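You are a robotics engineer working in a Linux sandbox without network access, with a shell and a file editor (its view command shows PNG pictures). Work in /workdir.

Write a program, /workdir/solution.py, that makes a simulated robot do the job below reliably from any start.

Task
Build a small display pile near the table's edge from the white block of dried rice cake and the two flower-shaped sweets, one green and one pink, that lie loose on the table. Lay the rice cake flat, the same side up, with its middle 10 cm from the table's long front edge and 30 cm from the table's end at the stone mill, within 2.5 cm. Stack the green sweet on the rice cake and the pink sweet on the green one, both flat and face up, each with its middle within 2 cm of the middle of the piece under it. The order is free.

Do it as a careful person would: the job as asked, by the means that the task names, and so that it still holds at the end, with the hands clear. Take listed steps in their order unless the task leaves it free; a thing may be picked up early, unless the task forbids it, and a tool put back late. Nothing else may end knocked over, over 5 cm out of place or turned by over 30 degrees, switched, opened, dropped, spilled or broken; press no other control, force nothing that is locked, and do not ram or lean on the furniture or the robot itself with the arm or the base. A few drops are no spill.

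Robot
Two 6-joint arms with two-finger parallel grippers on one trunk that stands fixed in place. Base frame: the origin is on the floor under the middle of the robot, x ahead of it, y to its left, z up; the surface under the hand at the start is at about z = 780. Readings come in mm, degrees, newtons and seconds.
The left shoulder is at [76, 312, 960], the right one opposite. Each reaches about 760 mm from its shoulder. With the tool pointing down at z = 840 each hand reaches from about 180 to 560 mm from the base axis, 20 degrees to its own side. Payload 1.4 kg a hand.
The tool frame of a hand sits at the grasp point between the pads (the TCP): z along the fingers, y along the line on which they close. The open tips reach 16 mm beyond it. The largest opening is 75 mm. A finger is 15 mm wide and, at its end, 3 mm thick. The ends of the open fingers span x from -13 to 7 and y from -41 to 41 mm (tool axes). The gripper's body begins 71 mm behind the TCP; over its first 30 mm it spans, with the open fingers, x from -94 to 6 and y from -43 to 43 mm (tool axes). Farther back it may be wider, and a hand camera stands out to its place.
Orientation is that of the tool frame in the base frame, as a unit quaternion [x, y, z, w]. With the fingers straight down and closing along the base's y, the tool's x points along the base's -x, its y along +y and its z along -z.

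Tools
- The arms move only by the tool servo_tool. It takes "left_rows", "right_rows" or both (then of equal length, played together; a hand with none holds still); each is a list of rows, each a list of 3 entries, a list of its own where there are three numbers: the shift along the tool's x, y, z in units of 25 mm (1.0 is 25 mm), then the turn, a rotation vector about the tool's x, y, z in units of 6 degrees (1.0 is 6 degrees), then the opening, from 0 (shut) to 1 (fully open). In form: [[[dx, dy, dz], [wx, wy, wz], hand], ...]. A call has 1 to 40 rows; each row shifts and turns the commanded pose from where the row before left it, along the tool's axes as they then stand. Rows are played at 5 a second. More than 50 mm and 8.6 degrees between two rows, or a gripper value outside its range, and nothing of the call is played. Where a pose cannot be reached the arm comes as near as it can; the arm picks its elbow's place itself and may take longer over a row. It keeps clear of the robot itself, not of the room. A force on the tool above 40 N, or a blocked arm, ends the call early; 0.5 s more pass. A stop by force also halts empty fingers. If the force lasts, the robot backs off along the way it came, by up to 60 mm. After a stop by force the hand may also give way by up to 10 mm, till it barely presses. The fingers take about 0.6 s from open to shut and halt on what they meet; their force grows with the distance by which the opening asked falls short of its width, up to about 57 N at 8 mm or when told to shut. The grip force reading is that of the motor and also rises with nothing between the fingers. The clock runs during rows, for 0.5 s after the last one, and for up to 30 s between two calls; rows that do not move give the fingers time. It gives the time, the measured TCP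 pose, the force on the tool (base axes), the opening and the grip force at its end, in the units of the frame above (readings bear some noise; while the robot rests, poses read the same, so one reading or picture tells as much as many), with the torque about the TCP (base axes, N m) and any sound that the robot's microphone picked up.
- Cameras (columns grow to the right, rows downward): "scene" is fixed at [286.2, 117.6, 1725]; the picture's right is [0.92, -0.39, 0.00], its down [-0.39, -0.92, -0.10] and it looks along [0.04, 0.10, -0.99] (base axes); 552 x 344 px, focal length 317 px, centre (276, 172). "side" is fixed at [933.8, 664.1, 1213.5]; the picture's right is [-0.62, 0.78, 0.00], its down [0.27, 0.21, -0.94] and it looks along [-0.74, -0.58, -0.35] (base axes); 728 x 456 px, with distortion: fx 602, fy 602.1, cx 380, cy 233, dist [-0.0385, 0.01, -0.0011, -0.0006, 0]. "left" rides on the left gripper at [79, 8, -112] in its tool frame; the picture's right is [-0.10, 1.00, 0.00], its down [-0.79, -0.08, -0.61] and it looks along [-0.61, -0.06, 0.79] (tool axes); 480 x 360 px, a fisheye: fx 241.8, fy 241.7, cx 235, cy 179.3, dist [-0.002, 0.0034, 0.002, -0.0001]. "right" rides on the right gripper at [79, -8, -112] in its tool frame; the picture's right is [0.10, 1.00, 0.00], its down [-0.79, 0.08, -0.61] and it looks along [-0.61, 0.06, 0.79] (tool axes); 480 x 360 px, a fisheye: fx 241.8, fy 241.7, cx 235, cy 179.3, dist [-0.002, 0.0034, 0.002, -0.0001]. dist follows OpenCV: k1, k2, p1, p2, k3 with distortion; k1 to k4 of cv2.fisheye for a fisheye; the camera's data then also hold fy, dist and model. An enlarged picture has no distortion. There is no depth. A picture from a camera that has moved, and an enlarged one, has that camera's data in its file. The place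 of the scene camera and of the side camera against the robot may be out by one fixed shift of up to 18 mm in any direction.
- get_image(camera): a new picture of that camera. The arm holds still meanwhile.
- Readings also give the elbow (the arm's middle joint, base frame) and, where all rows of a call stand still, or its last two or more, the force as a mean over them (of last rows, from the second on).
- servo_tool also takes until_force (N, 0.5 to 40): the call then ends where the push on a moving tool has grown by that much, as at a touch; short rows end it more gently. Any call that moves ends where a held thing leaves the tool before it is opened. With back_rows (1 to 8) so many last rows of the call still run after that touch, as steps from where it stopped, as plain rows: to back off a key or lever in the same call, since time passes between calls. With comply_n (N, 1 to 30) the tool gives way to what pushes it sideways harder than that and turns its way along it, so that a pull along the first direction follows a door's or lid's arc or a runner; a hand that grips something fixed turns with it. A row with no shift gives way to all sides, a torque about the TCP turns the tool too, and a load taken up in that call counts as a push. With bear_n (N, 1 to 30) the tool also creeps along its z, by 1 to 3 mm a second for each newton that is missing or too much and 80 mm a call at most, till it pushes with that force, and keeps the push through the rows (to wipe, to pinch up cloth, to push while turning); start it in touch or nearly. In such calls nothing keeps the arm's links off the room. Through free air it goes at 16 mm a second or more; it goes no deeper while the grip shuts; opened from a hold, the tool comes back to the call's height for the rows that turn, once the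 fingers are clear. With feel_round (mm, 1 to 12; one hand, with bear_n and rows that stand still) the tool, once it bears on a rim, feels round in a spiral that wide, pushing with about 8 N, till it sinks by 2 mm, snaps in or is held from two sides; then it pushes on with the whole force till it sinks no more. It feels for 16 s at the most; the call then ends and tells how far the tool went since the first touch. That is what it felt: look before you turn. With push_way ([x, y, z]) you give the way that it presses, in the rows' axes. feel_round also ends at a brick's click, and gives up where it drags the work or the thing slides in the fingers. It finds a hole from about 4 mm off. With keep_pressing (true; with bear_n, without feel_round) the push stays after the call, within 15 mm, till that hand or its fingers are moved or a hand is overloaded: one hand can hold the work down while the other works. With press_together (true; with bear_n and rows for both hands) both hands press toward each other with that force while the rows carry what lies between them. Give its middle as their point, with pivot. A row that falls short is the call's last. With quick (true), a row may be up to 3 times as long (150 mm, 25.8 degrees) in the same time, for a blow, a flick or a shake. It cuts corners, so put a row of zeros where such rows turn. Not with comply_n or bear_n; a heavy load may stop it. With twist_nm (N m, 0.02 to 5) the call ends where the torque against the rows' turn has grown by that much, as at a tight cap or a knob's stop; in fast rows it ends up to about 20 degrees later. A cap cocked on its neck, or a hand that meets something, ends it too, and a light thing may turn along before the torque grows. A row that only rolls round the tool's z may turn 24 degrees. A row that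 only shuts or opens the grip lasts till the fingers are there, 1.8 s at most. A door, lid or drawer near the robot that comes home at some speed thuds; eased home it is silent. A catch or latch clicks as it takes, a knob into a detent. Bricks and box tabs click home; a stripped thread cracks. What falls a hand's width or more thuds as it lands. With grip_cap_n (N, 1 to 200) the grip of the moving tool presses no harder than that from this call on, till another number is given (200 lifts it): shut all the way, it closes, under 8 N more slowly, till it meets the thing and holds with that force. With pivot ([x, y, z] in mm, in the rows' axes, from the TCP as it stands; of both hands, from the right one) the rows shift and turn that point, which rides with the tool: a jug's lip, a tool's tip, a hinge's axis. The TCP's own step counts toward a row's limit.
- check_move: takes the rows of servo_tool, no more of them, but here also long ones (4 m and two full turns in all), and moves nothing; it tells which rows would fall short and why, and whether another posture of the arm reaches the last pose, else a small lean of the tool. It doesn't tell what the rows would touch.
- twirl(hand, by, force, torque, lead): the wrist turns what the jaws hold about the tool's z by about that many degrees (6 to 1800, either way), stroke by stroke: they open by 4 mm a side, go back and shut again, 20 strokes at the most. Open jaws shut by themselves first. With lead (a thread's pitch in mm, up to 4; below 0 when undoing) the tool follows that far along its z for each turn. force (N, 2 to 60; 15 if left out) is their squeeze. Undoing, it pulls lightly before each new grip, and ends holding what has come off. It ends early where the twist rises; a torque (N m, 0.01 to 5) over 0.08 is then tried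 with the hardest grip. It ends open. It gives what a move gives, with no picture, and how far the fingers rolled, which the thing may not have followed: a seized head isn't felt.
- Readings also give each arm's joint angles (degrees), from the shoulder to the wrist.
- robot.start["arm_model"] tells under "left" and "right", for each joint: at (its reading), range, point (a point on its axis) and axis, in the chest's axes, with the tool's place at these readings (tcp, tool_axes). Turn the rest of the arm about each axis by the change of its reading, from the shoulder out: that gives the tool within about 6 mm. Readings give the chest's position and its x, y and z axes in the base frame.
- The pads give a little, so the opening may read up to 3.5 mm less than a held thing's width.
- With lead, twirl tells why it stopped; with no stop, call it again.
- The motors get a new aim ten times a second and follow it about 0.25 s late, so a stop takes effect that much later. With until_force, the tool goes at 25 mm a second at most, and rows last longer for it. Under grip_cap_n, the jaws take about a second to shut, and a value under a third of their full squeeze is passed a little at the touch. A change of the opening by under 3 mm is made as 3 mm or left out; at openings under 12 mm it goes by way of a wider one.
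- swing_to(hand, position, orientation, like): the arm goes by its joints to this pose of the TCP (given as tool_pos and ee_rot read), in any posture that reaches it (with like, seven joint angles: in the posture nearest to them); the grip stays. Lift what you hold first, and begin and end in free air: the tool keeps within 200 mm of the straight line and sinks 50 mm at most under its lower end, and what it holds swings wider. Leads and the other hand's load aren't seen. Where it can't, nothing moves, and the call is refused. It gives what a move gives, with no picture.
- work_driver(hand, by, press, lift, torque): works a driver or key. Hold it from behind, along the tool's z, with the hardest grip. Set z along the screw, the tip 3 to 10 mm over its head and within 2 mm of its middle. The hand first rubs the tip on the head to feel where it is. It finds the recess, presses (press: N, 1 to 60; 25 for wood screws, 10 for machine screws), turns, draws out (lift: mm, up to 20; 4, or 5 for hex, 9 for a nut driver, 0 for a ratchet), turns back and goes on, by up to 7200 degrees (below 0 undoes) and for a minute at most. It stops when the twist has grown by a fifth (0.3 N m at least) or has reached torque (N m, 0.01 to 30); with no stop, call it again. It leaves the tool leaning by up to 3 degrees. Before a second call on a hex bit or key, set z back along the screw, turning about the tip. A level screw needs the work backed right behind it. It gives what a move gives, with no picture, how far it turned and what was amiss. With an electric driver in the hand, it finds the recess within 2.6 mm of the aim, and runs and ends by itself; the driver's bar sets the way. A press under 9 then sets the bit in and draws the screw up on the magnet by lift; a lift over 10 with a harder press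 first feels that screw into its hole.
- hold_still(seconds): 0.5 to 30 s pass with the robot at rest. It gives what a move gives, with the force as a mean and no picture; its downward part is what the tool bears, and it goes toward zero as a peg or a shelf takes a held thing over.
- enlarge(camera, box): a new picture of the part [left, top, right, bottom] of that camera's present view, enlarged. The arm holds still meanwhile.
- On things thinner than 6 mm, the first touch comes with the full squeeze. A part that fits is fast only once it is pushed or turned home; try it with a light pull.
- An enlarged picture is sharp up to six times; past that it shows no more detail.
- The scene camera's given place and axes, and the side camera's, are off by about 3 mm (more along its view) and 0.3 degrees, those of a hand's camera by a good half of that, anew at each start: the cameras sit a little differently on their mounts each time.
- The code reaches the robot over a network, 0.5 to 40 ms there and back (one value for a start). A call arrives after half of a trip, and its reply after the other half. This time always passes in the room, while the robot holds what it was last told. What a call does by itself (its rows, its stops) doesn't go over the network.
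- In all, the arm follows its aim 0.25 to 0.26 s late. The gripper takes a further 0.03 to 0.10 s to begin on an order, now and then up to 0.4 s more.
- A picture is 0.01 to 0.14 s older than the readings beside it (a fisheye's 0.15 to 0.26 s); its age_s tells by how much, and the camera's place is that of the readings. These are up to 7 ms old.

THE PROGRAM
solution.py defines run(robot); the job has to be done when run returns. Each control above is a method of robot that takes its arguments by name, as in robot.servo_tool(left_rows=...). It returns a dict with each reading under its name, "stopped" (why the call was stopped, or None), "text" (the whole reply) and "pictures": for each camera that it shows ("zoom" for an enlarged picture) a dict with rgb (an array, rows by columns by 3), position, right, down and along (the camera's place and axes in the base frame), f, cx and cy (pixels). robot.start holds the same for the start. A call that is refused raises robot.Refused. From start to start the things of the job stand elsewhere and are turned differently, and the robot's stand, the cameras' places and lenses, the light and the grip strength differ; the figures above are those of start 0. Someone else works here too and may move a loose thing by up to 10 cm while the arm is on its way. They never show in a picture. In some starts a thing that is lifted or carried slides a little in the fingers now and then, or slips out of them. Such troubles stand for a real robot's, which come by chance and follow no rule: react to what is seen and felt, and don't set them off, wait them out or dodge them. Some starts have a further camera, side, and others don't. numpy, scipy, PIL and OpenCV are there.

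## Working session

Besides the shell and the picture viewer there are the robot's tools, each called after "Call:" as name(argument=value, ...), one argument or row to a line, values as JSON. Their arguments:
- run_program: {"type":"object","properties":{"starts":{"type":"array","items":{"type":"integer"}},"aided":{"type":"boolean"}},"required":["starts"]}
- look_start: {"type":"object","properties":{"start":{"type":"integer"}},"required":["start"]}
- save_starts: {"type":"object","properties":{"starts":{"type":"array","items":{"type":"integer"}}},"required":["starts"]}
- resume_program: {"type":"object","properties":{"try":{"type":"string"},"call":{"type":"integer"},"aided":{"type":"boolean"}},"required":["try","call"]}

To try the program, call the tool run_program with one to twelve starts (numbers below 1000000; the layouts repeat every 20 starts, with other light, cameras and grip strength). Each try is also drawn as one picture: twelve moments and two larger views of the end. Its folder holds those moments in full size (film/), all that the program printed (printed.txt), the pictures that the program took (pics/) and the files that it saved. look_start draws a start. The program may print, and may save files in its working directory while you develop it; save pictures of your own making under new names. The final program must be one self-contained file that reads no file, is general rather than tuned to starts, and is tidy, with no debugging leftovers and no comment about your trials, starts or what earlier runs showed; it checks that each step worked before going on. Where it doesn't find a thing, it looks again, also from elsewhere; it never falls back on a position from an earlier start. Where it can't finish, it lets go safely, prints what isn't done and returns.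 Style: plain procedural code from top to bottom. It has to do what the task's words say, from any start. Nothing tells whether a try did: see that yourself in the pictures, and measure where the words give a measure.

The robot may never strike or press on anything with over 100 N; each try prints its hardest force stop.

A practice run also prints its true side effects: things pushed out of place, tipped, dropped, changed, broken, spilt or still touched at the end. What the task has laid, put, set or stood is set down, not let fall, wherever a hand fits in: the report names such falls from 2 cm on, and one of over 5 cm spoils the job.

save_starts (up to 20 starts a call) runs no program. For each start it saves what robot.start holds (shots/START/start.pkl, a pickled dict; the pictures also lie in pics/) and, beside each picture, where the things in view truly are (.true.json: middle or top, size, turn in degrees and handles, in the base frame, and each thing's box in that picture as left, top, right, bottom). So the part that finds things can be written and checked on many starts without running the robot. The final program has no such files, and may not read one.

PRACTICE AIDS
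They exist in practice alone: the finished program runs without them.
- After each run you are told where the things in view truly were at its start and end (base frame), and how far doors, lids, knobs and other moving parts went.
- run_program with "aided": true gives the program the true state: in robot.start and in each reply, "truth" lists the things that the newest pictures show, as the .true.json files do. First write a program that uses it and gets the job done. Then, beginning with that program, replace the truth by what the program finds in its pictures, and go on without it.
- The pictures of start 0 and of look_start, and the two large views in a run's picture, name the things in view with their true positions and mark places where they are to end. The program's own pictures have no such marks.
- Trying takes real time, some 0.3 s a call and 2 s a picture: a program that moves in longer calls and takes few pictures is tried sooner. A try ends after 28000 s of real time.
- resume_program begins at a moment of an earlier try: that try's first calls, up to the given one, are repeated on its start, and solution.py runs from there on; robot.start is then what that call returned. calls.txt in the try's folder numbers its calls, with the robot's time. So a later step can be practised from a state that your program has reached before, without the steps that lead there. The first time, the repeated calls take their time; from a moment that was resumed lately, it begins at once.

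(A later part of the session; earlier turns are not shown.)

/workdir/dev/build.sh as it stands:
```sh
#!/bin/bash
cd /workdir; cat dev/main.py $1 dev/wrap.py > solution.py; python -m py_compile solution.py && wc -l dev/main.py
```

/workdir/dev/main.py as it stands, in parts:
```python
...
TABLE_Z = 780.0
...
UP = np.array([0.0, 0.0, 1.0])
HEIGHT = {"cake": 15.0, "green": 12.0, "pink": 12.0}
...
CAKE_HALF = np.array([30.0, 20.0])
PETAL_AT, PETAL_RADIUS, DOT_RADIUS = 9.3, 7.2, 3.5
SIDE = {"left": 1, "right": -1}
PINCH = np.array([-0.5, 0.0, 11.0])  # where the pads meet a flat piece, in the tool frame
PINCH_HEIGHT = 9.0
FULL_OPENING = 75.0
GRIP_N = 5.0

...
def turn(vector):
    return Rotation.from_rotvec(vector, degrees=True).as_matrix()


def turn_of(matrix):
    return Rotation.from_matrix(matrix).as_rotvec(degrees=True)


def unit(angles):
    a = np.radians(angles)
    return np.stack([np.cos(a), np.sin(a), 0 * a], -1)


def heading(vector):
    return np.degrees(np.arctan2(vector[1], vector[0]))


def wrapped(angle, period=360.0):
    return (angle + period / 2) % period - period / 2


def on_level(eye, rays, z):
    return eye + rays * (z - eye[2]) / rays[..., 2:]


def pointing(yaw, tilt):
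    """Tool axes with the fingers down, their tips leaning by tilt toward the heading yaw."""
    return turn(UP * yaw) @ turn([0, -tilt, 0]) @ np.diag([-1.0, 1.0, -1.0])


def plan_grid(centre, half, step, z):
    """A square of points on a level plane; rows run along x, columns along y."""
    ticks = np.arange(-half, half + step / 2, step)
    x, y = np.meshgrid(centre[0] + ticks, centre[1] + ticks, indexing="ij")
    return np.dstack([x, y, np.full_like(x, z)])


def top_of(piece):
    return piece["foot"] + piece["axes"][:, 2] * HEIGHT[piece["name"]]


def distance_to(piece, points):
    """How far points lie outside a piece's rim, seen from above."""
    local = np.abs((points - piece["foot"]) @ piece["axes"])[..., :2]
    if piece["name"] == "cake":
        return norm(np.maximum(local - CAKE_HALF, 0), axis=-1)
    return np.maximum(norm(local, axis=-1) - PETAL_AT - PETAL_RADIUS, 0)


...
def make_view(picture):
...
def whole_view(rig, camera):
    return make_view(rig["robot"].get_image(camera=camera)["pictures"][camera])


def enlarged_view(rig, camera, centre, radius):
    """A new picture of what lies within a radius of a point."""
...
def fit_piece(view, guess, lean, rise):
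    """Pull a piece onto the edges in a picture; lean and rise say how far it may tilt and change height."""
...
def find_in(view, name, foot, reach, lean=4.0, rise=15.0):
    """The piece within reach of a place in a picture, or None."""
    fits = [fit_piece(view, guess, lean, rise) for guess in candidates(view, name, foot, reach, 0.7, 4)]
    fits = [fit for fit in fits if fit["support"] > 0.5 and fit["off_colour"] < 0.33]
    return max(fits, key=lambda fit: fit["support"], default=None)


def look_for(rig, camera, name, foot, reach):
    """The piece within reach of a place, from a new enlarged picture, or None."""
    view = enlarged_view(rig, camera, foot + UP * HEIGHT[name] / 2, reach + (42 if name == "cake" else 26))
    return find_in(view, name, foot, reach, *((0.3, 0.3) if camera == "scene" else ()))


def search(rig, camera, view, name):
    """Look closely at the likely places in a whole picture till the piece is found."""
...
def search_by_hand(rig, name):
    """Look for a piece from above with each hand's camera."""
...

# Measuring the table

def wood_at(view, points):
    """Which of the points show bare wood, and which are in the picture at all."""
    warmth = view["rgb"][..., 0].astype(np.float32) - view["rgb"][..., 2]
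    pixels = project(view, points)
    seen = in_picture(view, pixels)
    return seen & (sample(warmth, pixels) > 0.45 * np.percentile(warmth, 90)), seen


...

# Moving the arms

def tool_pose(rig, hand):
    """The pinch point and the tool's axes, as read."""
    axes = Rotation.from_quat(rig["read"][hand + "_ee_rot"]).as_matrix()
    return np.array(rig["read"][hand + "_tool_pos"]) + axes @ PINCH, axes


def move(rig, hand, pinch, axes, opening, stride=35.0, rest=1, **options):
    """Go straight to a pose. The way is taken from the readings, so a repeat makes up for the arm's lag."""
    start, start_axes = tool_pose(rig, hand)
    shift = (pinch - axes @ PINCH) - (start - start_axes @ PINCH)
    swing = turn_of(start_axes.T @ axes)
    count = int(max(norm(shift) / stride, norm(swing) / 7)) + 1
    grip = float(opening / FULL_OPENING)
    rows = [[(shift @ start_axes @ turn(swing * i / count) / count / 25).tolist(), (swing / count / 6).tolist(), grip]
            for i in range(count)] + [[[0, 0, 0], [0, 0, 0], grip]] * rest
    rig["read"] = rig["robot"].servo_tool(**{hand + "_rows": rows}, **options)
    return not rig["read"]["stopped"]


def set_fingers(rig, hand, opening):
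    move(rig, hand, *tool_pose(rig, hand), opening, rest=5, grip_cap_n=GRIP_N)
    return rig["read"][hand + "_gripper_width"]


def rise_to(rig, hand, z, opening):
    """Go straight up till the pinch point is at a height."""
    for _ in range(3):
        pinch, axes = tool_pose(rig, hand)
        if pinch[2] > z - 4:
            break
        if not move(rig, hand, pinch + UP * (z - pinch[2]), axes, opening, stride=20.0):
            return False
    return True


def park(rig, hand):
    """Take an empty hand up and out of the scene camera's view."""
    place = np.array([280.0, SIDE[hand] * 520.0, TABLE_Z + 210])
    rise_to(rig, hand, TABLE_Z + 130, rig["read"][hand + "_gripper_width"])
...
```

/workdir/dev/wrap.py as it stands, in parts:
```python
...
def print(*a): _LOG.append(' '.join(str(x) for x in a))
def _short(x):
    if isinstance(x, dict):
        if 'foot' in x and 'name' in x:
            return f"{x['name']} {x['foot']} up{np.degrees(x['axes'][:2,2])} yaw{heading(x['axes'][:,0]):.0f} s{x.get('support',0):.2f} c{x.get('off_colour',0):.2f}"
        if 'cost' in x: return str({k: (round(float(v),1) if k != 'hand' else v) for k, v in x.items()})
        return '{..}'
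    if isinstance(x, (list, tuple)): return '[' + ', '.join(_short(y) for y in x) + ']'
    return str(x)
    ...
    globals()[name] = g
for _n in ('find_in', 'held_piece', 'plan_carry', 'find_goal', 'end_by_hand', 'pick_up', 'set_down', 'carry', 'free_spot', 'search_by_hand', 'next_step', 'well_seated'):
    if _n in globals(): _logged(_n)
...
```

View /workdir/pics/a.png

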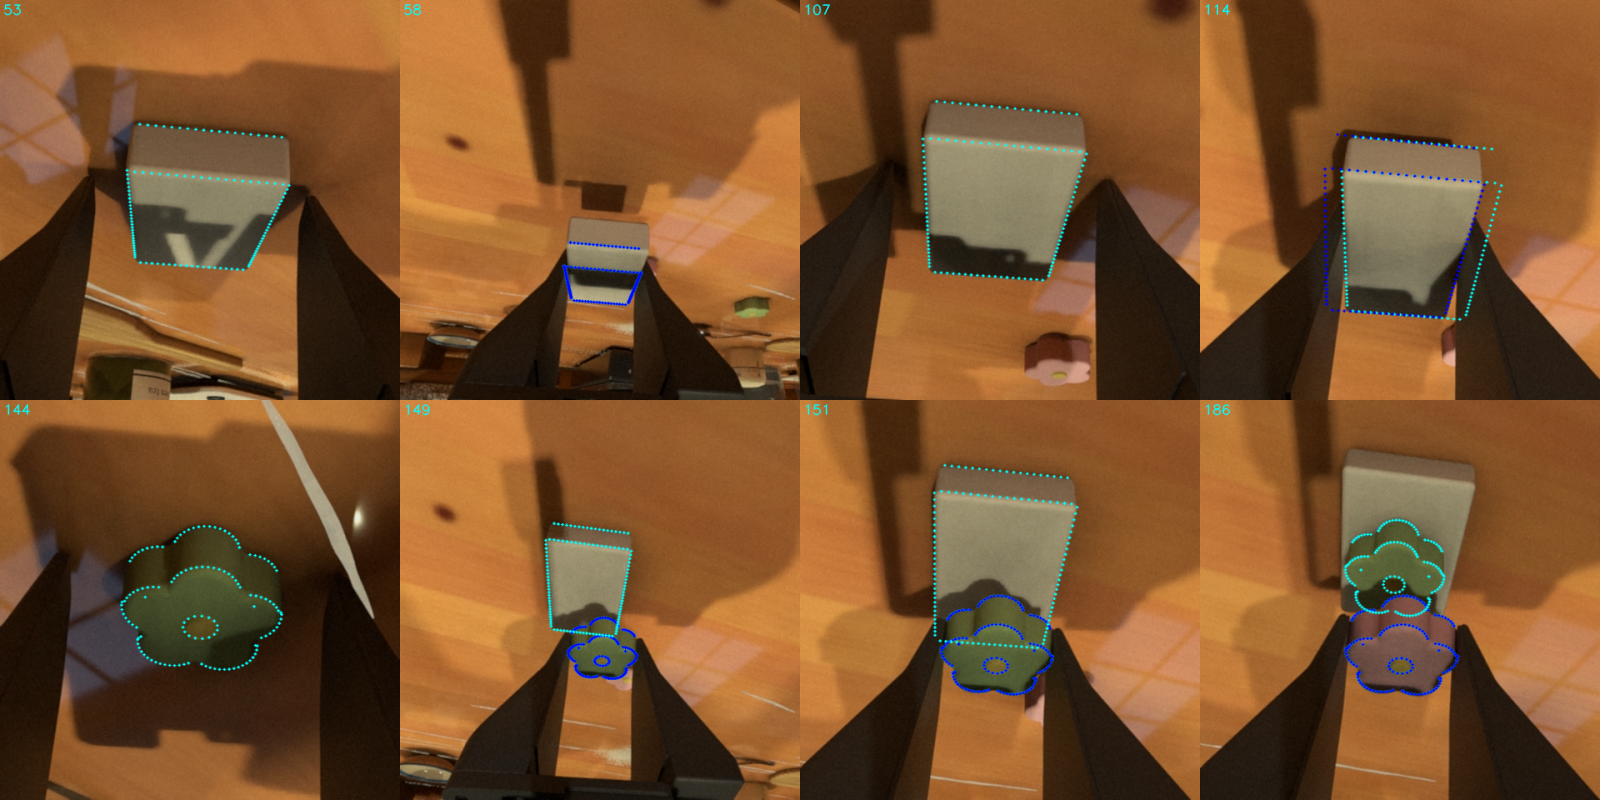

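```bash
cd /workdir && python - <<'E'
s=open('dev/main.py').read()
head=s[:s.index('# Moving the arms')]
head=head.replace('GRIP_N = 5.0','GRIP_N = {"cake": 3.0, "green": 4.0, "pink": 4.0}  # the cake dents easily')
head=head.replace('''# Measuring the table
''','''def survey(rig):
    """A picture from the scene camera and the pieces in it; a sweet seen over the cake is put at its level."""
    view = whole_view(rig, "scene")
    pieces = {}
    for name in ("cake", "pink", "green"):
        covered = name == "green" and "pink" in rig["seated"] and "pink" in pieces and is_raised(pieces["pink"])
        piece = None if covered else search(rig, "scene", view, name)
        if not piece and name == "cake":
            piece = search_by_hand(rig, name)
        if piece and name != "cake" and "cake" in pieces:
            level = HEIGHT["cake"] + HEIGHT["green"] * (name == "pink" and "green" in rig["seated"])
            top = on_level(view["position"], top_of(piece) - view["position"], TABLE_Z + level + HEIGHT[name])
            if distance_to(pieces["cake"], top) < 6:
                piece["foot"] = top - UP * HEIGHT[name]
        if piece:
            pieces[name] = piece
    return view, pieces


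# Measuring the table
''')
head=head.replace('''def distance_to(piece''','''def is_raised(piece):
    return piece["foot"][2] > TABLE_Z + 8


def apart(point, other):
    return norm((point - other)[:2])


def distance_to(piece''')
tail='''# Moving the arms

def tool_pose(rig, hand):
    """The pinch point and the tool's axes, as read."""
    axes = Rotation.from_quat(rig["read"][hand + "_ee_rot"]).as_matrix()
    return np.array(rig["read"][hand + "_tool_pos"]) + axes @ PINCH, axes


def rows_between(start, end, opening, stride, swing_step):
    """Rows that lead straight from one pose (pinch point, axes) to another."""
    shift = (end[0] - end[1] @ PINCH) - (start[0] - start[1] @ PINCH)
    swing = turn_of(start[1].T @ end[1])
    count = int(min(34, max(norm(shift) / stride, norm(swing) / swing_step))) + 1
    return [[(shift @ start[1] @ turn(swing * i / count) / count / 25).tolist(), (swing / count / 6).tolist(),
             float(opening / FULL_OPENING)] for i in range(count)]


def move(rig, hand, pinch, axes, opening, stride=35.0, rest=1, **options):
    """Go straight to a pose. The way is taken from the readings, so a repeat makes up for the arm's lag."""
    rows = rows_between(tool_pose(rig, hand), (pinch, axes), opening, stride, 7.0)
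    rows += [[[0, 0, 0], [0, 0, 0], rows[-1][2]]] * rest
    rig["read"] = rig["robot"].servo_tool(**{hand + "_rows": rows}, **options)
    return not rig["read"]["stopped"] and norm(tool_pose(rig, hand)[0] - pinch) < 30


def set_fingers(rig, hand, opening, **options):
    move(rig, hand, *tool_pose(rig, hand), opening, rest=5, **options)


def rise_to(rig, hand, z, opening):
    """Go straight up till the pinch point is at a height."""
    for _ in range(3):
        pinch, axes = tool_pose(rig, hand)
        if pinch[2] > z - 4:
            break
        if not move(rig, hand, pinch + UP * (z - pinch[2]), axes, opening, stride=20.0):
            return False
    return True


def park(rig, hand):
    """Take an empty hand up and out of the scene camera's view."""
    rise_to(rig, hand, TABLE_Z + 130, np.clip(rig["read"][hand + "_gripper_width"], 0, FULL_OPENING))
    pinch, axes = tool_pose(rig, hand)
    if SIDE[hand] * heading(-axes[:, 0]) < -90:
        move(rig, hand, pinch, pointing(azimuth(rig, hand, pinch), 15), FULL_OPENING)
    place = np.array([280.0, SIDE[hand] * 520.0, TABLE_Z + 210])
    move(rig, hand, place, pointing(SIDE[hand] * 45, 0), FULL_OPENING, stride=45.0)


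# Choosing a hand and a grasp

def azimuth(rig, hand, point):
    return heading(point - rig["robot"].start["arm_model"][hand]["point"][0])


def joint_margin(rig, hand, pinch, axes):
    """How far the joints stay from their stops and the elbow from stretched or folded; below 0 if out of reach."""
    start = rig["robot"].start
    model = {key: np.array(value, float) for key, value in start["arm_model"][hand].items()}
    target = pinch - axes @ PINCH - start["chest position"]
    angles = np.array([model["axis"][0, 2] * azimuth(rig, hand, pinch), 40, 0, 80, 50, 90, 0])
    for _ in range(12):
        spin, tool, joints = np.eye(3), np.zeros(3), []
        for point, axis, change in zip(model["point"], model["axis"], angles - model["at"]):
            point, axis = spin @ point + tool, spin @ axis
            joints.append((point, axis))
            swing = turn(axis * change)
            spin, tool = swing @ spin, swing @ (tool - point) + point
        tool = spin @ model["tcp"] + tool
        miss = np.r_[target - tool, turn_of(axes @ model["tool_axes"] @ spin.T)]
        if norm(miss) < 2:
            margins = np.minimum(angles - model["range"][:, 0], model["range"][:, 1] - angles)
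            return min(np.delete(margins, 2).min(), (angles[3] - 30) / 2, 158 - angles[3])
        points, ways = np.array(joints).swapaxes(0, 1)
        step = np.linalg.lstsq(np.hstack([np.radians(np.cross(ways, tool - points)), ways]).T, miss, rcond=None)[0]
        angles = angles + step / max(1, np.abs(step).max() / 25)
    return -1


def posture_cost(rig, hand, foot, yaw, tilt):
    """How awkward it is to work at a place with this hand, heading and tilt."""
    margin = min(joint_margin(rig, hand, foot + UP * height, pointing(yaw, tilt)) for height in (10, 70))
    if margin < 0:
        return np.inf
    return max(0, 14 - margin)**2 / 20 + ((yaw - azimuth(rig, hand, foot)) / 45)**2


def clears_body(rig, plan, foot, target):
    """Whether the robot lets the arm work at both places, with some room to spare toward its body."""
    hand, tilt, spare = plan["hand"], plan["tilt"], np.array([-25.0, 0.0, 10.0])
    poses = [tool_pose(rig, hand), (foot + UP * 120, pointing(azimuth(rig, hand, foot), tilt)),
             (foot + spare, pointing(plan["yaw"], tilt)), (target + spare, pointing(plan["place_yaw"], tilt))]
    rows = [row for start, end in zip(poses, poses[1:]) for row in rows_between(start, end, FULL_OPENING, 300, 60)]
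    return not any("fall short" in key for key in rig["robot"].check_move(**{hand + "_rows": rows}))


def grip_width(piece, axes):
    if piece["name"] != "cake":
        return 2 * (PETAL_AT + PETAL_RADIUS) - 2
    return 2 * CAKE_HALF[np.abs(axes[:, 1] @ piece["axes"][:, :2]).argmax()]


def opening_for(width):
    return min(FULL_OPENING, width + 22)


def crowding_cost(view, piece, others, yaw):
    """How near the open fingers come to other things when they go down round a piece."""
    width = grip_width(piece, pointing(yaw, 0))
    sideways = np.array([width / 2 + 7, opening_for(width) / 2 + 4])
    points = np.array([piece["foot"] + unit(yaw) * x + unit(yaw + 90) * y
                       for x in (-8, 0, 8) for y in np.r_[sideways, -sideways]])
    beside = [other for other in others if top_of(other)[2] > piece["foot"][2] + 4]
    gap = min((distance_to(other, points).min() for other in beside), default=np.inf)
    return max(0, 12 - gap)**2 / 4 + 6 * np.mean(~wood_at(view, points)[0]) * (not is_raised(piece))


def plan_carry(rig, view, piece, others, target):
    """The best hand, tilt and headings for taking a piece to a target, or None if no hand can."""
    plans = []
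    grasp_step = 90.0 if piece["name"] == "cake" else 36.0
    for hand in SIDE:
        here, there = azimuth(rig, hand, piece["foot"]), azimuth(rig, hand, target)
        yaws = here + wrapped(heading(piece["axes"][:, 0]) + np.arange(0, 360, grasp_step) - here)
        for tilt in (5, 15, 22, 30):
            place_cost, place_yaw = min((posture_cost(rig, hand, target, yaw, tilt) + abs(yaw) / 90, yaw)
                                        for yaw in (there, there / 2, 0.0))
            for yaw in yaws[np.abs(yaws - here) < 95] if place_cost < np.inf else ():
                failures = sum(1 + (tilt == old["tilt"]) + (abs(yaw - old["yaw"]) < 18)
                               for old in rig["failed"][piece["name"]] if old["hand"] == hand)
                cost = (place_cost + posture_cost(rig, hand, piece["foot"], yaw, tilt) + ((tilt - 15) / 8)**2 + failures
                        + crowding_cost(view, piece, others, yaw) + 4 * (grip_width(piece, pointing(yaw, 0)) > 50))
                plans.append({"cost": cost, "hand": hand, "tilt": tilt, "yaw": yaw, "place_yaw": place_yaw})
    for plan in sorted(plans, key=lambda plan: plan["cost"]):
        if plan["cost"] < np.inf and clears_body(rig, plan, piece["foot"], target):
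            return plan
    return None


def free_spot(view, pieces, goal):
    """Bare table between the arms, away from the pieces and from the goal."""
    spots = plan_grid([goal[0] + 15, 0], 180, 15.0, TABLE_Z).reshape(-1, 3)
    spots = spots[np.abs(spots[:, 0] - goal[0] - 15) < 65]
    ring = np.vstack([unit(np.arange(0, 360, 30.0)) * radius for radius in (20, 45)])
    room = np.min([distance_to(piece, spots) for piece in pieces.values()] + [norm(spots - goal, axis=1) - 50], axis=0)
    cost = (norm(spots[:, :2] - [370, 0], axis=1) + 8 * np.maximum(0, 60 - room)
            + 300 * np.mean(~wood_at(view, spots[:, None] + ring)[0], axis=1))
    return spots[cost.argmin()]


# Picking up and setting down

def grasp_pose(piece, tilt, near):
    """The pinch point and tool axes that grasp a piece, turned as little as possible from the axes near."""
    step = 90 if piece["name"] == "cake" else 36
    axes = max((piece["axes"] @ pointing(yaw, tilt) for yaw in range(0, 360, step)), key=lambda a: np.sum(a * near))
    return piece["foot"] + piece["axes"][:, 2] * PINCH_HEIGHT, axes


def reach_round(rig, plan, mapped, opening):
    """Bring the open fingers round a mapped piece. Gives the piece as the hand sees it, or None if that failed."""
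    hand, name, tilt = plan["hand"], mapped["name"], plan["tilt"]
    move(rig, hand, mapped["foot"] + UP * 140, pointing(azimuth(rig, hand, mapped["foot"]), tilt), opening, stride=45.0)
    move(rig, hand, mapped["foot"] + UP * 80, pointing(plan["yaw"], tilt), opening)
    piece = look_for(rig, hand, name, mapped["foot"], 55)
    if not piece:
        return None
    # The arm's frame and the map disagree a little; a greater difference means that the piece was moved.
    last_drift, rig["drift"][hand] = rig["drift"][hand], piece["foot"] - mapped["foot"]
    if min(apart(rig["drift"][hand], last_drift), apart(piece["foot"], mapped["foot"])) > 35:
        return None
    pinch, axes = grasp_pose(piece, tilt, tool_pose(rig, hand)[1])
    for gap in (40, 16, 0, 0, 0, 0):
        if not move(rig, hand, pinch + piece["axes"][:, 2] * gap, axes, opening, stride=12.0 if gap else 5.0):
            return None
        piece = look_for(rig, hand, name, piece["foot"], 14)
        if not piece:
            return None
        pinch, axes = grasp_pose(piece, tilt, axes)
        miss = np.abs(pointing(0, tilt) @ axes.T @ (tool_pose(rig, hand)[0] - pinch))
        if np.all(miss < [3.5, 4.5, 2.0]):
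            break
    return piece if np.all(miss < [7, 8, 4]) else None


def holding(rig, hand, width):
    return 0.7 * width < rig["read"][hand + "_gripper_width"] < width + 5


def held_piece(rig, hand, view, grip):
    """The piece in the fingers as a picture shows it; grip is that piece in the tool's frame and is updated."""
    pinch, axes = tool_pose(rig, hand)
    fits = [fit_piece(view, dict(grip, foot=pinch + axes @ (grip["foot"] + [slide, 0, 0]), axes=axes @ grip["axes"]), 8, 5)
            for slide in (0, -5, 5, -10, 10)]
    best = max(fits, key=lambda fit: fit["support"])
    if best["support"] > 0.5:
        grip.update(foot=(best["foot"] - pinch) @ axes, axes=axes.T @ best["axes"])
    return dict(best, foot=pinch + axes @ grip["foot"], axes=axes @ grip["axes"])


def lower(rig, hand, up, depth):
    """Go down in small steps till the held piece bears lightly on something, or by a depth at the most."""
    start, forces = tool_pose(rig, hand)[0], []
    for _ in range(int(depth) + 6):
        pinch, axes = tool_pose(rig, hand)
        remaining = depth - (start - pinch) @ up
        if remaining < 0.5 or not move(rig, hand, pinch - up * min(2.0, remaining + 0.5), axes, 0, rest=3):
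            break
        forces.append(rig["read"][hand + "_wrist_force"][2])
        print("   low", round(depth - (start - tool_pose(rig, hand)[0]) @ up, 1), forces[-1])
        if forces[-1] > min(6.0, np.median(forces[:-2] or [2.0]) + 2.2):
            break


def bring_over(rig, plan, grip, width, seat, below):
    """Carry the held piece low over the table to just above a seat, found anew on the piece below if there is one.

    Gives the seat, the upward direction there and the gap that is left, or None if that failed.
    """
    hand = plan["hand"]
    pinch, axes = tool_pose(rig, hand)
    foot = pinch + axes @ grip["foot"]
    hover = max(seat[2] + (22 if below else 30), foot[2] + 18)
    if not rise_to(rig, hand, pinch[2] + hover - foot[2], 0) or not holding(rig, hand, width):
        return None
    axes = turn(UP * wrapped(plan["place_yaw"] - plan["yaw"])) @ axes
    up = axes @ grip["axes"][:, 2]
    if not move(rig, hand, np.r_[seat[:2], hover] - axes @ grip["foot"], axes, 0, stride=20.0):
        return None
    for gap, reach in ((14, 40), (5, 12)) if below else ((18, 0),):
        if not holding(rig, hand, width):
            return None
        pinch, axes = tool_pose(rig, hand)
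        view = enlarged_view(rig, hand, (seat + pinch) / 2, reach + 45)
        held = held_piece(rig, hand, view, grip)
        base = find_in(view, below, seat - up * HEIGHT[below], reach) if below else None
        if base:
            seat, up = top_of(base), base["axes"][:, 2]
        elif below and gap > 10:
            return None
        axes = turn(np.degrees(np.cross(held["axes"][:, 2], up))) @ axes
        if not move(rig, hand, seat + up * gap - axes @ grip["foot"], axes, 0, stride=8.0):
            return None
    pinch, axes = tool_pose(rig, hand)
    return seat, up, (pinch + axes @ grip["foot"] - seat) @ up


def well_seated(rig, hand, name, seat, up, opening):
    """Lift the open hand off a piece and see whether that lies flat on its seat."""
    rise_to(rig, hand, seat[2] + 45, opening)
    piece = look_for(rig, hand, name, seat, 14)
    return bool(piece) and apart(piece["foot"], seat) < 8 and abs((piece["foot"] - seat) @ up) < 5 and (
        piece["axes"][:, 2] @ up > np.cos(np.radians(8)))


def carry(rig, plan, mapped, target, below):
    """Take a piece to a mapped target and let go of it there; where that fails, put it back. Tells if it worked."""
    hand, name = plan["hand"], mapped["name"]
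    width = grip_width(mapped, pointing(plan["yaw"], 0))
    opening = opening_for(width)
    piece = reach_round(rig, plan, mapped, opening)
    if not piece:
        return False
    set_fingers(rig, hand, 0, grip_cap_n=GRIP_N[name])
    if not holding(rig, hand, width):
        set_fingers(rig, hand, opening)
        return False
    rig["seated"].discard(name)
    pinch, axes = tool_pose(rig, hand)
    squeeze = np.diag([1, min(1, (rig["read"][hand + "_gripper_width"] + 1) / width), 1])
    grip = {"name": name, "foot": (piece["foot"] - pinch) @ axes * [1, 0, 1], "axes": squeeze @ axes.T @ piece["axes"]}
    over = bring_over(rig, plan, grip, width, target + rig["drift"][hand], below)
    if not holding(rig, hand, width):
        return False
    if over:
        seat, up, gap = over
        lower(rig, hand, up, gap + (1 if below else 25))
    else:
        rise_to(rig, hand, max(pinch[2], target[2] + PINCH_HEIGHT) + 25, 0)
        move(rig, hand, np.r_[pinch[:2], tool_pose(rig, hand)[0][2]], axes, 0, stride=20.0)
        lower(rig, hand, UP, tool_pose(rig, hand)[0][2] - pinch[2] + 2)
    set_fingers(rig, hand, opening)
    if over and below and well_seated(rig, hand, name, seat, up, opening):
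        rig["seated"].add(name)
    return bool(over)


# The job

def next_step(rig, pieces, goal):
    """The piece to move next, its target (None for any free spot) and the piece to set it on; None when all is done."""
    cake, green, pink = (pieces.get(name) for name in ("cake", "green", "pink"))
    stacked = [sweet for sweet in (pink, green) if sweet and is_raised(sweet)]
    cake_placed = apart(cake["foot"], goal) < (18 if stacked else min(16, 7 + 3 * rig["cake_moves"]))
    if stacked:
        top = stacked[0]
        sound = cake_placed and top["name"] in rig["seated"] and apart(top["foot"], cake["foot"]) < 12
        if top is pink:
            return None if sound and "green" in rig["seated"] else ("pink", None, None)
        if sound:
            return "pink", top_of(green), "green"
        return ("green", top_of(cake), "cake") if cake_placed else ("green", None, None)
    if cake_placed:
        return "green", top_of(cake), "cake"
    for sweet in (pink, green):
        if sweet and apart(sweet["foot"], goal) < 75:
            return sweet["name"], None, None
    return "cake", goal, None


def take_step(rig, view, pieces, goal, name, target, below):
    """Move a piece to its target, by way of a free spot if no one hand reaches both places well."""
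    piece, others = pieces[name], [other for key, other in pieces.items() if key != name]
    plan = None if target is None else plan_carry(rig, view, piece, others, target)
    if not plan or plan["cost"] > 14:
        spot = free_spot(view, pieces, goal)
        relay = plan_carry(rig, view, piece, others, spot)
        if relay and (not plan or relay["cost"] < plan["cost"] - 6):
            plan, target, below = relay, spot, None
    if not plan:
        return False
    if carry(rig, plan, piece, target, below):
        rig["cake_moves"] += target is goal
    else:
        rig["failed"][name].append(plan)
    park(rig, plan["hand"])
    return True


def run(robot):
    rig = {"robot": robot, "read": robot.start, "seated": set(), "cake_moves": 0,
           "drift": {hand: np.zeros(3) for hand in SIDE}, "failed": {name: [] for name in HEIGHT},
           "lenses": {camera: make_view(robot.start["pictures"][camera]) for camera in ("scene", *SIDE)}}
    for hand in SIDE:
        pinch, axes = tool_pose(rig, hand)
        lens = rig["lenses"][hand]
        lens["position"], lens["axes"] = (lens["position"] - pinch) @ axes, axes.T @ lens["axes"]
    for hand in SIDE:
        park(rig, hand)

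    goal, setbacks = None, []
    for _ in range(24):
        if len(setbacks) == 3:
            break
        view, pieces = survey(rig)
        goal = find_goal(rig, view, pieces) if goal is None else goal
        if goal is None or "cake" not in pieces:
            setbacks.append("the table's edges weren't found" if goal is None else "the rice cake wasn't found")
            continue
        step = next_step(rig, pieces, goal)
        if step is None:
            print("The pile is built.")
            return
        name = step[0]
        piece = pieces.get(name) or search_by_hand(rig, name)
        if not piece:
            setbacks.append(f"the {name} sweet wasn't found")
        elif not take_step(rig, view, dict(pieces, **{name: piece}), goal, *step):
            setbacks.append(f"no hand reaches the {name} piece")
    print("The pile isn't finished:", setbacks[-1] if setbacks else "the pieces didn't stay where they were put")
'''
open('dev/main.py','w').write(head+tail)
w=open('dev/wrap.py').read()
w=w.replace("'pick_up', 'set_down', ","'reach_round', 'bring_over', ").replace("if 'foot' in x and 'name' in x:","if 'foot' in x and 'name' in x:")
open('dev/wrap.py','w').write(w)
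E
cat > dev/calib.py <<'E'


def carry(rig, plan, mapped, target, below):
    hand = plan["hand"]; opening = opening_for(grip_width(mapped, pointing(plan["yaw"], 0)))
    piece = reach_round(rig, plan, mapped, opening)
    if not piece: return False
    up = piece["axes"][:, 2]; rec = []
    for k in range(9):
        pinch, axes = tool_pose(rig, hand)
        rec.append((round((pinch - piece["foot"]) @ up, 1), rig["read"][hand + "_wrist_force"][2]))
        if rec[-1][1] > 7: break
        move(rig, hand, pinch - up * 2, axes, opening, rest=3)
    p2 = look_for(rig, hand, mapped["name"], piece["foot"], 14)
    pinch, axes = tool_pose(rig, hand)
    print("CAL", hand, mapped["name"], plan["tilt"], " ".join(f"{a}/{b}" for a, b in rec), "VIS", p2 and round((pinch - p2["foot"]) @ p2["axes"][:, 2], 1))
    rig["n"] = rig.get("n", 0) + 1
    return True
def next_step(rig, pieces, goal):
    n = rig.get("n", 0)
    return None if n == 3 else (list(HEIGHT)[n], goal, None)
def find_goal(rig, view, pieces): return np.array([370., -100, 780])
E
dev/build.sh dev/calib.py
```

```text
743 dev/main.py
```

Call:
run_program(
  starts=[20,21,22,23,24,26,27,29],
  aided=true,
)

```text
start 20: the program ran to its end; ended at 99 s after 88 calls; force stops 0; side effects: none; picture: runs/005_start20/film.png
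truly, at the start (base frame, mm): dried rice cake middle [491.0, 127.0, 787.0], turned 112.0 degrees; table front strip top [460.0, 380.0, 780.0], turned -90.0 degrees; pressed sugar sweet middle [529.0, -61.0, 786.0], turned 80.0 degrees; pressed sugar sweet middle [505.0, 36.0, 786.0], turned 40.0 degrees; teaspoon middle [615.0, 180.0, 787.0], turned -84.0 degrees; tin lid middle [680.0, -70.0, 859.0], turned -98.0 degrees; wooden paddle middle [625.0, 382.0, 784.0], turned -86.0 degrees; tin lid middle [680.0, -280.0, 859.0], turned -98.0 degrees; soybean tin middle [680.0, -70.0, 822.0], turned -98.0 degrees; soybean flour tin middle [680.0, -280.0, 822.0], turned -98.0 degrees
truly, at the end (base frame, mm): dried rice cake middle [491.0, 127.0, 787.0], turned 112.0 degrees; table front strip top [460.0, 380.0, 780.0], turned -90.0 degrees; pressed sugar sweet middle [529.0, -61.0, 786.0], turned 80.0 degrees; pressed sugar sweet middle [505.0, 36.0, 786.0], turned 40.0 degrees; wooden paddle middle [625.0, 382.0, 784.0], turned -86.0 degrees; tin lid middle [705.0, 460.0, 859.0], turned -98.0 degrees
truly, parts that move: kitchen timer dial turns from 0 (shut) to 355 (open) degrees: 0 at the start, 0 to 0 on the way, 0 at the end; induction plate heat dial turns from 210 (shut) to 0 (open) degrees: 210 at the start, 210 to 210 on the way, 210 at the end
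135 lines; The pile is built.

start 21: the program ran to its end; ended at 109 s after 97 calls; force stops 0; side effects: none; picture: runs/005_start21/film.png
truly, at the start (base frame, mm): dried rice cake middle [337.0, 60.0, 787.0], turned 106.0 degrees; table front strip top [410.0, 280.0, 780.0], turned -90.0 degrees; pressed sugar sweet middle [474.0, -27.0, 786.0], turned -83.0 degrees; pressed sugar sweet middle [343.0, -20.0, 786.0], turned -137.0 degrees; tin lid middle [630.0, -170.0, 859.0], turned -98.0 degrees; teaspoon middle [565.0, 80.0, 787.0], turned -84.0 degrees; soybean tin middle [630.0, -170.0, 822.0], turned -98.0 degrees; wooden paddle middle [575.0, 282.0, 784.0], turned -86.0 degrees; tin lid middle [630.0, -380.0, 859.0], turned -98.0 degrees; soybean flour tin middle [630.0, -380.0, 822.0], turned -98.0 degrees; kitchen timer dial middle [660.0, 190.0, 828.0], turned to 0.0 degrees (shut 0.0, open 355.0); kitchen timer middle [660.0, 190.0, 797.0], turned -90.0 degrees; tin lid middle [655.0, 360.0, 859.0], turned -98.0 degrees; matcha tin middle [655.0, 360.0, 822.0], turned -98.0 degrees
truly, at the end (base frame, mm): dried rice cake middle [337.0, 60.0, 787.0], turned 106.0 degrees; table front strip top [410.0, 280.0, 780.0], turned -90.0 degrees; pressed sugar sweet middle [474.0, -27.0, 786.0], turned -83.0 degrees; pressed sugar sweet middle [300.0, -45.0, 786.0], turned -132.0 degrees; tin lid middle [630.0, -380.0, 859.0], turned -98.0 degrees; kitchen scale tare button middle [632.0, 460.0, 799.0], slid to -0.0 (shut 0.0, open 2.0); soybean flour tin middle [630.0, -380.0, 822.0], turned -98.0 degrees; tin lid middle [655.0, 360.0, 859.0], turned -98.0 degrees
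truly, parts that move: kitchen timer dial turns from 0 (shut) to 355 (open) degrees: 0 at the start, 0 to 0 on the way, 0 at the end; kitchen scale tare button slides from 0 (shut) to 2 (open) mm: -0 at the start, -0 to -0 on the way, -0 at the end; induction plate heat dial turns from 210 (shut) to 0 (open) degrees: 210 at the start, 210 to 210 on the way, 210 at the end
153 lines; The pile is built.

start 22: the program ran to its end; ended at 106 s after 94 calls; force stops 0; side effects: none; picture: runs/005_start22/film.png
truly, at the start (base frame, mm): dried rice cake middle [336.0, 22.0, 787.0], turned 90.0 degrees; table front strip top [460.0, 330.0, 780.0], turned -90.0 degrees; pressed sugar sweet middle [555.0, -95.0, 786.0], turned -13.0 degrees; pressed sugar sweet middle [437.0, -12.0, 786.0], turned 162.0 degrees; tin lid middle [680.0, -120.0, 859.0], turned -98.0 degrees; tin lid middle [680.0, -330.0, 859.0], turned -98.0 degrees; soybean tin middle [680.0, -120.0, 822.0], turned -98.0 degrees; soybean flour tin middle [680.0, -330.0, 822.0], turned -98.0 degrees; teaspoon middle [615.0, 130.0, 787.0], turned -84.0 degrees
truly, at the end (base frame, mm): dried rice cake middle [336.0, 22.0, 787.0], turned 90.0 degrees; table front strip top [460.0, 330.0, 780.0], turned -90.0 degrees; pressed sugar sweet middle [555.0, -95.0, 786.0], turned -13.0 degrees; pressed sugar sweet middle [518.0, -11.0, 786.0], turned 156.0 degrees
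truly, parts that move: kitchen timer dial turns from 0 (shut) to 355 (open) degrees: 0 at the start, 0 to 0 on the way, 0 at the end; induction plate heat dial turns from 210 (shut) to 0 (open) degrees: 210 at the start, 210 to 210 on the way, 210 at the end
148 lines; The pile is built.

start 23: the program ran to its end; ended at 101 s after 91 calls; force stops 0; side effects: none; picture: runs/005_start23/film.png
truly, at the start (base frame, mm): dried rice cake middle [521.0, 207.0, 787.0], turned -140.0 degrees; table front strip top [460.0, 380.0, 780.0], turned -90.0 degrees; pressed sugar sweet middle [552.0, 53.0, 786.0], turned -15.0 degrees; pressed sugar sweet middle [340.0, 149.0, 786.0], turned -179.0 degrees; tin lid middle [680.0, -70.0, 859.0], turned -98.0 degrees; wooden paddle middle [625.0, 382.0, 784.0], turned -86.0 degrees; soybean tin middle [680.0, -70.0, 822.0], turned -98.0 degrees
truly, at the end (base frame, mm): dried rice cake middle [521.0, 207.0, 787.0], turned -140.0 degrees; pressed sugar sweet middle [552.0, 53.0, 786.0], turned -15.0 degrees; pressed sugar sweet middle [340.0, 149.0, 786.0], turned -179.0 degrees; wooden paddle middle [625.0, 382.0, 784.0], turned -86.0 degrees
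truly, parts that move: kitchen timer dial turns from 0 (shut) to 355 (open) degrees: 0 at the start, 0 to 0 on the way, 0 at the end; induction plate heat dial turns from 210 (shut) to 0 (open) degrees: 210 at the start, 210 to 210 on the way, 210 at the end
145 lines; The pile is built.

start 24: the program ran to its end; ended at 98 s after 85 calls; force stops 0; side effects: none; picture: runs/005_start24/film.png
truly, at the start (base frame, mm): dried rice cake middle [360.0, 138.0, 787.0], turned 80.0 degrees; table front strip top [410.0, 280.0, 780.0], turned -90.0 degrees; pressed sugar sweet middle [502.0, -26.0, 786.0], turned 49.0 degrees; pressed sugar sweet middle [386.0, -37.0, 786.0], turned -138.0 degrees; teaspoon middle [565.0, 80.0, 787.0], turned -84.0 degrees; tin lid middle [630.0, -170.0, 859.0], turned -98.0 degrees; wooden paddle middle [575.0, 282.0, 784.0], turned -86.0 degrees; soybean tin middle [630.0, -170.0, 822.0], turned -98.0 degrees; kitchen timer dial middle [660.0, 190.0, 828.0], turned to 0.0 degrees (shut 0.0, open 355.0); kitchen timer middle [660.0, 190.0, 797.0], turned -90.0 degrees; tin lid middle [630.0, -380.0, 859.0], turned -98.0 degrees; tin lid middle [655.0, 360.0, 859.0], turned -98.0 degrees; soybean flour tin middle [630.0, -380.0, 822.0], turned -98.0 degrees; matcha tin middle [655.0, 360.0, 822.0], turned -98.0 degrees; induction plate heat dial middle [739.0, 40.0, 817.0], turned to 210.0 degrees (shut 210.0, open 0.0); kitchen scale tare button middle [632.0, 460.0, 799.0], slid to -0.0 (shut 0.0, open 2.0)
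truly, at the end (base frame, mm): dried rice cake middle [360.0, 138.0, 787.0], turned 80.0 degrees; table front strip top [410.0, 280.0, 780.0], turned -90.0 degrees; pressed sugar sweet middle [502.0, -26.0, 786.0], turned 49.0 degrees; pressed sugar sweet middle [386.0, -37.0, 786.0], turned -138.0 degrees; tin lid middle [630.0, -380.0, 859.0], turned -98.0 degrees; kitchen scale tare button middle [632.0, 460.0, 799.0], slid to -0.0 (shut 0.0, open 2.0); soybean flour tin middle [630.0, -380.0, 822.0], turned -98.0 degrees; tin lid middle [655.0, 360.0, 859.0], turned -98.0 degrees; matcha tin middle [655.0, 360.0, 822.0], turned -98.0 degrees; wooden paddle middle [575.0, 282.0, 784.0], turned -86.0 degrees
truly, parts that move: kitchen timer dial turns from 0 (shut) to 355 (open) degrees: 0 at the start, 0 to 0 on the way, 0 at the end; induction plate heat dial turns from 210 (shut) to 0 (open) degrees: 210 at the start, 210 to 210 on the way, 210 at the end; kitchen scale tare button slides from 0 (shut) to 2 (open) mm: -0 at the start, -0 to -0 on the way, -0 at the end
131 lines; The pile is built.

start 26: the program ran to its end; ended at 100 s after 92 calls; force stops 0; side effects: none; picture: runs/005_start26/film.png
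truly, at the start (base frame, mm): dried rice cake middle [369.0, 133.0, 787.0], turned 164.0 degrees; table front strip top [360.0, 330.0, 780.0], turned -90.0 degrees; pressed sugar sweet middle [440.0, 2.0, 786.0], turned -163.0 degrees; pressed sugar sweet middle [320.0, -49.0, 786.0], turned -178.0 degrees; teaspoon middle [515.0, 130.0, 787.0], turned -84.0 degrees; wooden paddle middle [525.0, 332.0, 784.0], turned -86.0 degrees; kitchen timer dial middle [610.0, 240.0, 828.0], turned to 0.0 degrees (shut 0.0, open 355.0); tin lid middle [580.0, -120.0, 859.0], turned -98.0 degrees; kitchen timer middle [610.0, 240.0, 797.0], turned -90.0 degrees; soybean tin middle [580.0, -120.0, 822.0], turned -98.0 degrees; induction plate heat dial middle [689.0, 90.0, 817.0], turned to 210.0 degrees (shut 210.0, open 0.0); tin lid middle [605.0, 410.0, 859.0], turned -98.0 degrees; tin lid middle [580.0, -330.0, 859.0], turned -98.0 degrees; matcha tin middle [605.0, 410.0, 822.0], turned -98.0 degrees; soybean flour tin middle [580.0, -330.0, 822.0], turned -98.0 degrees
truly, at the end (base frame, mm): dried rice cake middle [408.0, 81.0, 787.0], turned 163.0 degrees; table front strip top [360.0, 330.0, 780.0], turned -90.0 degrees; pressed sugar sweet middle [440.0, 2.0, 786.0], turned -163.0 degrees; pressed sugar sweet middle [320.0, -49.0, 786.0], turned -178.0 degrees; kitchen scale tare button middle [582.0, 510.0, 799.0], slid to -0.0 (shut 0.0, open 2.0); tin lid middle [605.0, 410.0, 859.0], turned -98.0 degrees; tin lid middle [580.0, -330.0, 859.0], turned -98.0 degrees; wooden paddle middle [525.0, 332.0, 784.0], turned -86.0 degrees; matcha tin middle [605.0, 410.0, 822.0], turned -98.0 degrees; soybean flour tin middle [580.0, -330.0, 822.0], turned -98.0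 degrees; kitchen scale middle [665.0, 570.0, 789.0], turned -87.0 degrees
truly, parts that move: kitchen timer dial turns from 0 (shut) to 355 (open) degrees: 0 at the start, 0 to 0 on the way, 0 at the end; induction plate heat dial turns from 210 (shut) to 0 (open) degrees: 210 at the start, 210 to 210 on the way, 210 at the end; kitchen scale tare button slides from 0 (shut) to 2 (open) mm: -0 at the start, -0 to -0 on the way, -0 at the end
147 lines; The pile is built.

start 27: the program ran to its end; ended at 95 s after 88 calls; force stops 0; side effects: none; picture: runs/005_start27/film.png
truly, at the start (base frame, mm): dried rice cake middle [422.0, 169.0, 787.0], turned -13.0 degrees; table front strip top [410.0, 330.0, 780.0], turned -90.0 degrees; pressed sugar sweet middle [483.0, -12.0, 786.0], turned 142.0 degrees; pressed sugar sweet middle [460.0, 49.0, 786.0], turned -28.0 degrees; teaspoon middle [565.0, 130.0, 787.0], turned -84.0 degrees; wooden paddle middle [575.0, 332.0, 784.0], turned -86.0 degrees; kitchen timer dial middle [660.0, 240.0, 828.0], turned to 0.0 degrees (shut 0.0, open 355.0); kitchen timer middle [660.0, 240.0, 797.0], turned -90.0 degrees; tin lid middle [655.0, 410.0, 859.0], turned -98.0 degrees; matcha tin middle [655.0, 410.0, 822.0], turned -98.0 degrees; tin lid middle [630.0, -120.0, 859.0], turned -98.0 degrees; induction plate heat dial middle [739.0, 90.0, 817.0], turned to 210.0 degrees (shut 210.0, open 0.0); soybean tin middle [630.0, -120.0, 822.0], turned -98.0 degrees; kitchen scale tare button middle [632.0, 510.0, 799.0], slid to -0.0 (shut 0.0, open 2.0)
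truly, at the end (base frame, mm): dried rice cake middle [422.0, 169.0, 787.0], turned -13.0 degrees; table front strip top [410.0, 330.0, 780.0], turned -90.0 degrees; pressed sugar sweet middle [483.0, -12.0, 786.0], turned 142.0 degrees; pressed sugar sweet middle [460.0, 49.0, 786.0], turned -28.0 degrees; kitchen scale tare button middle [632.0, 510.0, 799.0], slid to -0.0 (shut 0.0, open 2.0); tin lid middle [655.0, 410.0, 859.0], turned -98.0 degrees; tin lid middle [630.0, -330.0, 859.0], turned -98.0 degrees; wooden paddle middle [575.0, 332.0, 784.0], turned -86.0 degrees; matcha tin middle [655.0, 410.0, 822.0], turned -98.0 degrees; soybean flour tin middle [630.0, -330.0, 822.0], turned -98.0 degrees
truly, parts that move: kitchen timer dial turns from 0 (shut) to 355 (open) degrees: 0 at the start, 0 to 0 on the way, 0 at the end; induction plate heat dial turns from 210 (shut) to 0 (open) degrees: 210 at the start, 210 to 210 on the way, 210 at the end; kitchen scale tare button slides from 0 (shut) to 2 (open) mm: -0 at the start, -0 to -0 on the way, -0 at the end
135 lines; The pile is built.

start 29: the program ran to its end; ended at 87 s after 80 calls; force stops 0; side effects: none; picture: runs/005_start29/film.png
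truly, at the start (base frame, mm): dried rice cake middle [391.0, 187.0, 787.0], turned 42.0 degrees; table front strip top [460.0, 330.0, 780.0], turned -90.0 degrees; pressed sugar sweet middle [550.0, 99.0, 786.0], turned -121.0 degrees; pressed sugar sweet middle [366.0, 88.0, 786.0], turned 117.0 degrees; teaspoon middle [615.0, 130.0, 787.0], turned -84.0 degrees; wooden paddle middle [625.0, 332.0, 784.0], turned -86.0 degrees; tin lid middle [680.0, -120.0, 859.0], turned -98.0 degrees; soybean tin middle [680.0, -120.0, 822.0], turned -98.0 degrees; kitchen timer dial middle [710.0, 240.0, 828.0], turned to 0.0 degrees (shut 0.0, open 355.0); kitchen timer middle [710.0, 240.0, 797.0], turned -90.0 degrees; tin lid middle [705.0, 410.0, 859.0], turned -98.0 degrees; tin lid middle [680.0, -330.0, 859.0], turned -98.0 degrees; matcha tin middle [705.0, 410.0, 822.0], turned -98.0 degrees; soybean flour tin middle [680.0, -330.0, 822.0], turned -98.0 degrees
truly, at the end (base frame, mm): dried rice cake middle [389.0, 188.0, 787.0], turned 41.0 degrees; table front strip top [460.0, 330.0, 780.0], turned -90.0 degrees; pressed sugar sweet middle [550.0, 99.0, 786.0], turned -121.0 degrees; pressed sugar sweet middle [366.0, 88.0, 786.0], turned 117.0 degrees; kitchen scale tare button middle [682.0, 510.0, 799.0], slid to -0.0 (shut 0.0, open 2.0)
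truly, parts that move: kitchen timer dial turns from 0 (shut) to 355 (open) degrees: 0 at the start, 0 to 0 on the way, 0 at the end; induction plate heat dial turns from 210 (shut) to 0 (open) degrees: 210 at the start, 210 to 210 on the way, 210 at the end; kitchen scale tare button slides from 0 (shut) to 2 (open) mm: -0 at the start, -0 to -0 on the way, -0 at the end
125 lines; The pile is built.
```

```bash
cd /workdir && for s in 20 21 22 23 24 26 27 29; do grep -a '^CAL' runs/005_start$s/dbg.txt | sed "s/^CAL/$s/"; done; grep -a -c 'reach_round None' runs/005_start*/dbg.txt; grep -a -h 'short' runs/005_start*/dbg.txt | head; grep -a -c check_move runs/005_start*/dbg.txt
```

```text
20 left cake 15 8.9/2.0 6.5/1.6 6.3/2.5 6.2/3.4 6.0/3.0 5.7/4.7 5.6/5.1 5.4/5.0 5.2/8.3 VIS 6.2
20 right green 22 8.5/2.5 8.4/3.4 8.3/3.7 8.1/5.1 8.0/4.8 7.9/5.8 7.7/5.8 7.4/7.1 VIS 8.5
20 left pink 22 8.5/0.1 8.7/0.6 8.5/0.2 9.0/0.5 8.2/0.8 7.3/2.1 7.2/2.2 5.1/2.2 5.0/3.2 VIS 5.7
21 left cake 15 8.7/1.4 8.6/2.7 8.5/4.7 8.4/5.8 8.2/6.8 8.0/6.7 7.8/9.2 VIS 8.5
21 right green 15 10.2/1.9 8.0/1.3 5.8/0.8 5.7/3.0 5.6/4.1 5.5/4.2 5.4/4.7 5.3/4.8 5.2/6.3 VIS 6.5
21 left pink 15 8.4/1.7 7.9/2.2 7.8/2.5 7.6/3.8 7.5/5.9 7.3/7.1 VIS 8.1
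22 right cake 15 7.5/1.6 5.9/3.1 5.8/4.1 5.7/5.2 5.7/5.8 5.6/5.3 5.5/7.9 VIS 5.9
22 right green 22 7.2/0.2 7.0/2.8 6.8/3.4 6.7/4.5 6.6/4.9 6.5/3.7 6.4/5.7 6.3/6.3 6.2/7.5 VIS 7.4
22 left pink 22 7.3/2.2 7.1/3.2 7.0/4.8 6.8/5.2 6.7/5.1 6.6/4.9 6.5/4.4 6.3/7.4 VIS 6.6
23 left cake 15 7.9/2.0 7.9/3.1 7.8/3.2 7.7/4.6 7.6/4.8 7.6/5.7 7.5/7.6 VIS 7.8
23 left green 30 9.4/1.2 9.4/3.3 9.3/3.3 9.3/3.6 9.2/5.2 9.0/5.6 8.9/7.0 8.9/6.5 9.0/7.4 VIS 9.5
23 left pink 15 9.9/2.0 8.7/2.6 8.6/4.5 8.5/5.9 8.5/8.2 VIS 8.0
24 right cake 22 10.2/0.9 7.8/0.6 7.6/2.0 7.4/3.0 7.3/3.2 7.2/4.4 6.8/5.8 6.8/6.9 6.6/6.7 VIS 7.7
24 right green 22 10.0/0.9 7.3/1.3 6.1/1.6 4.5/1.7 4.4/2.6 4.2/4.3 4.1/4.3 3.9/5.1 3.7/5.8 VIS 4.9
24 left pink 15 9.9/2.1 6.9/1.5 6.8/3.0 6.6/4.5 6.5/5.1 6.3/5.2 6.2/5.9 6.1/7.4 VIS 6.7
26 left cake 22 7.8/1.6 7.5/3.8 7.4/4.3 7.3/5.3 7.1/7.4 VIS 7.8
26 right green 15 8.7/1.2 7.0/0.6 6.8/2.2 6.7/3.2 6.5/3.5 6.4/4.6 6.3/5.6 6.2/6.0 6.1/7.1 VIS 6.9
26 right pink 15 7.6/1.7 6.5/2.4 6.4/2.3 6.3/4.6 6.1/4.9 5.7/7.5 VIS 6.3
27 left cake 15 8.0/1.8 7.9/3.3 7.8/5.6 7.7/5.1 7.6/6.3 7.5/7.4 VIS 8.1
27 right green 15 8.6/0.3 8.1/1.2 6.8/1.4 6.6/0.8 3.2/1.3 2.5/3.0 2.4/2.5 2.3/3.0 2.1/4.1 VIS 2.8
27 left pink 15 10.9/0.4 10.5/1.5 10.1/1.8 9.1/1.9 7.2/2.2 7.0/2.2 6.9/3.9 6.8/4.6 6.7/6.2 VIS 6.9
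29 left cake 15 7.8/1.7 6.7/3.4 6.6/2.9 6.5/5.4 6.3/7.3 VIS 6.7
29 left green 22 7.9/0.7 6.6/2.8 6.5/2.6 6.4/4.5 6.3/3.8 6.2/5.0 6.1/6.7 5.9/6.9 5.8/7.3 VIS 6.9
29 right pink 15 8.6/1.7 6.5/0.0 6.1/2.1 4.7/1.9 4.0/3.9 3.9/3.3 3.8/4.0 3.7/5.4 3.7/5.9 VIS 4.0
runs/005_start20/dbg.txt:0
runs/005_start21/dbg.txt:1
runs/005_start22/dbg.txt:1
runs/005_start23/dbg.txt:1
runs/005_start24/dbg.txt:0
runs/005_start26/dbg.txt:1
runs/005_start27/dbg.txt:0
runs/005_start29/dbg.txt:0
#71 t82.3 l rows14 [513.2   1.4 939. ] F[-6.5, 4.9, -0.6] w53.0 g0.1 j[33, 62, 0, 20, 74, 89, 1]  ["left hand out of reach, approached as far as the arm can: row 13 (row 13: the arm can't take that pose from this posture; short by 6.0 mm and 1.0 degrees)"]
#38 t43.6 l rows3 [526.5  65.8 901.4] F[4.9, -2.2, -1.2] w53.0 g0.1 j[27, 67, 0, 18, 80, 95, 12]  ["left hand out of reach, approached as far as the arm can: row 1 (row 1: the arm can't take that pose from this posture; short by 14.0 mm and 0.0 degrees)"]
#39 t44.3 l rows2 [526.2  66.1 906.2] F[2.4, -1.9, -0.7] w53.0 g0.1 j[27, 66, 0, 18, 80, 95, 12]  ["left hand out of reach, approached as far as the arm can: row 1 (row 1: the arm can't take that pose from this posture; short by 15.0 mm and 0.0 degrees)"]
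runs/005_start20/dbg.txt:3
runs/005_start21/dbg.txt:4
runs/005_start22/dbg.txt:4
runs/005_start23/dbg.txt:4
runs/005_start24/dbg.txt:3
runs/005_start26/dbg.txt:4
runs/005_start27/dbg.txt:3
runs/005_start29/dbg.txt:3
```

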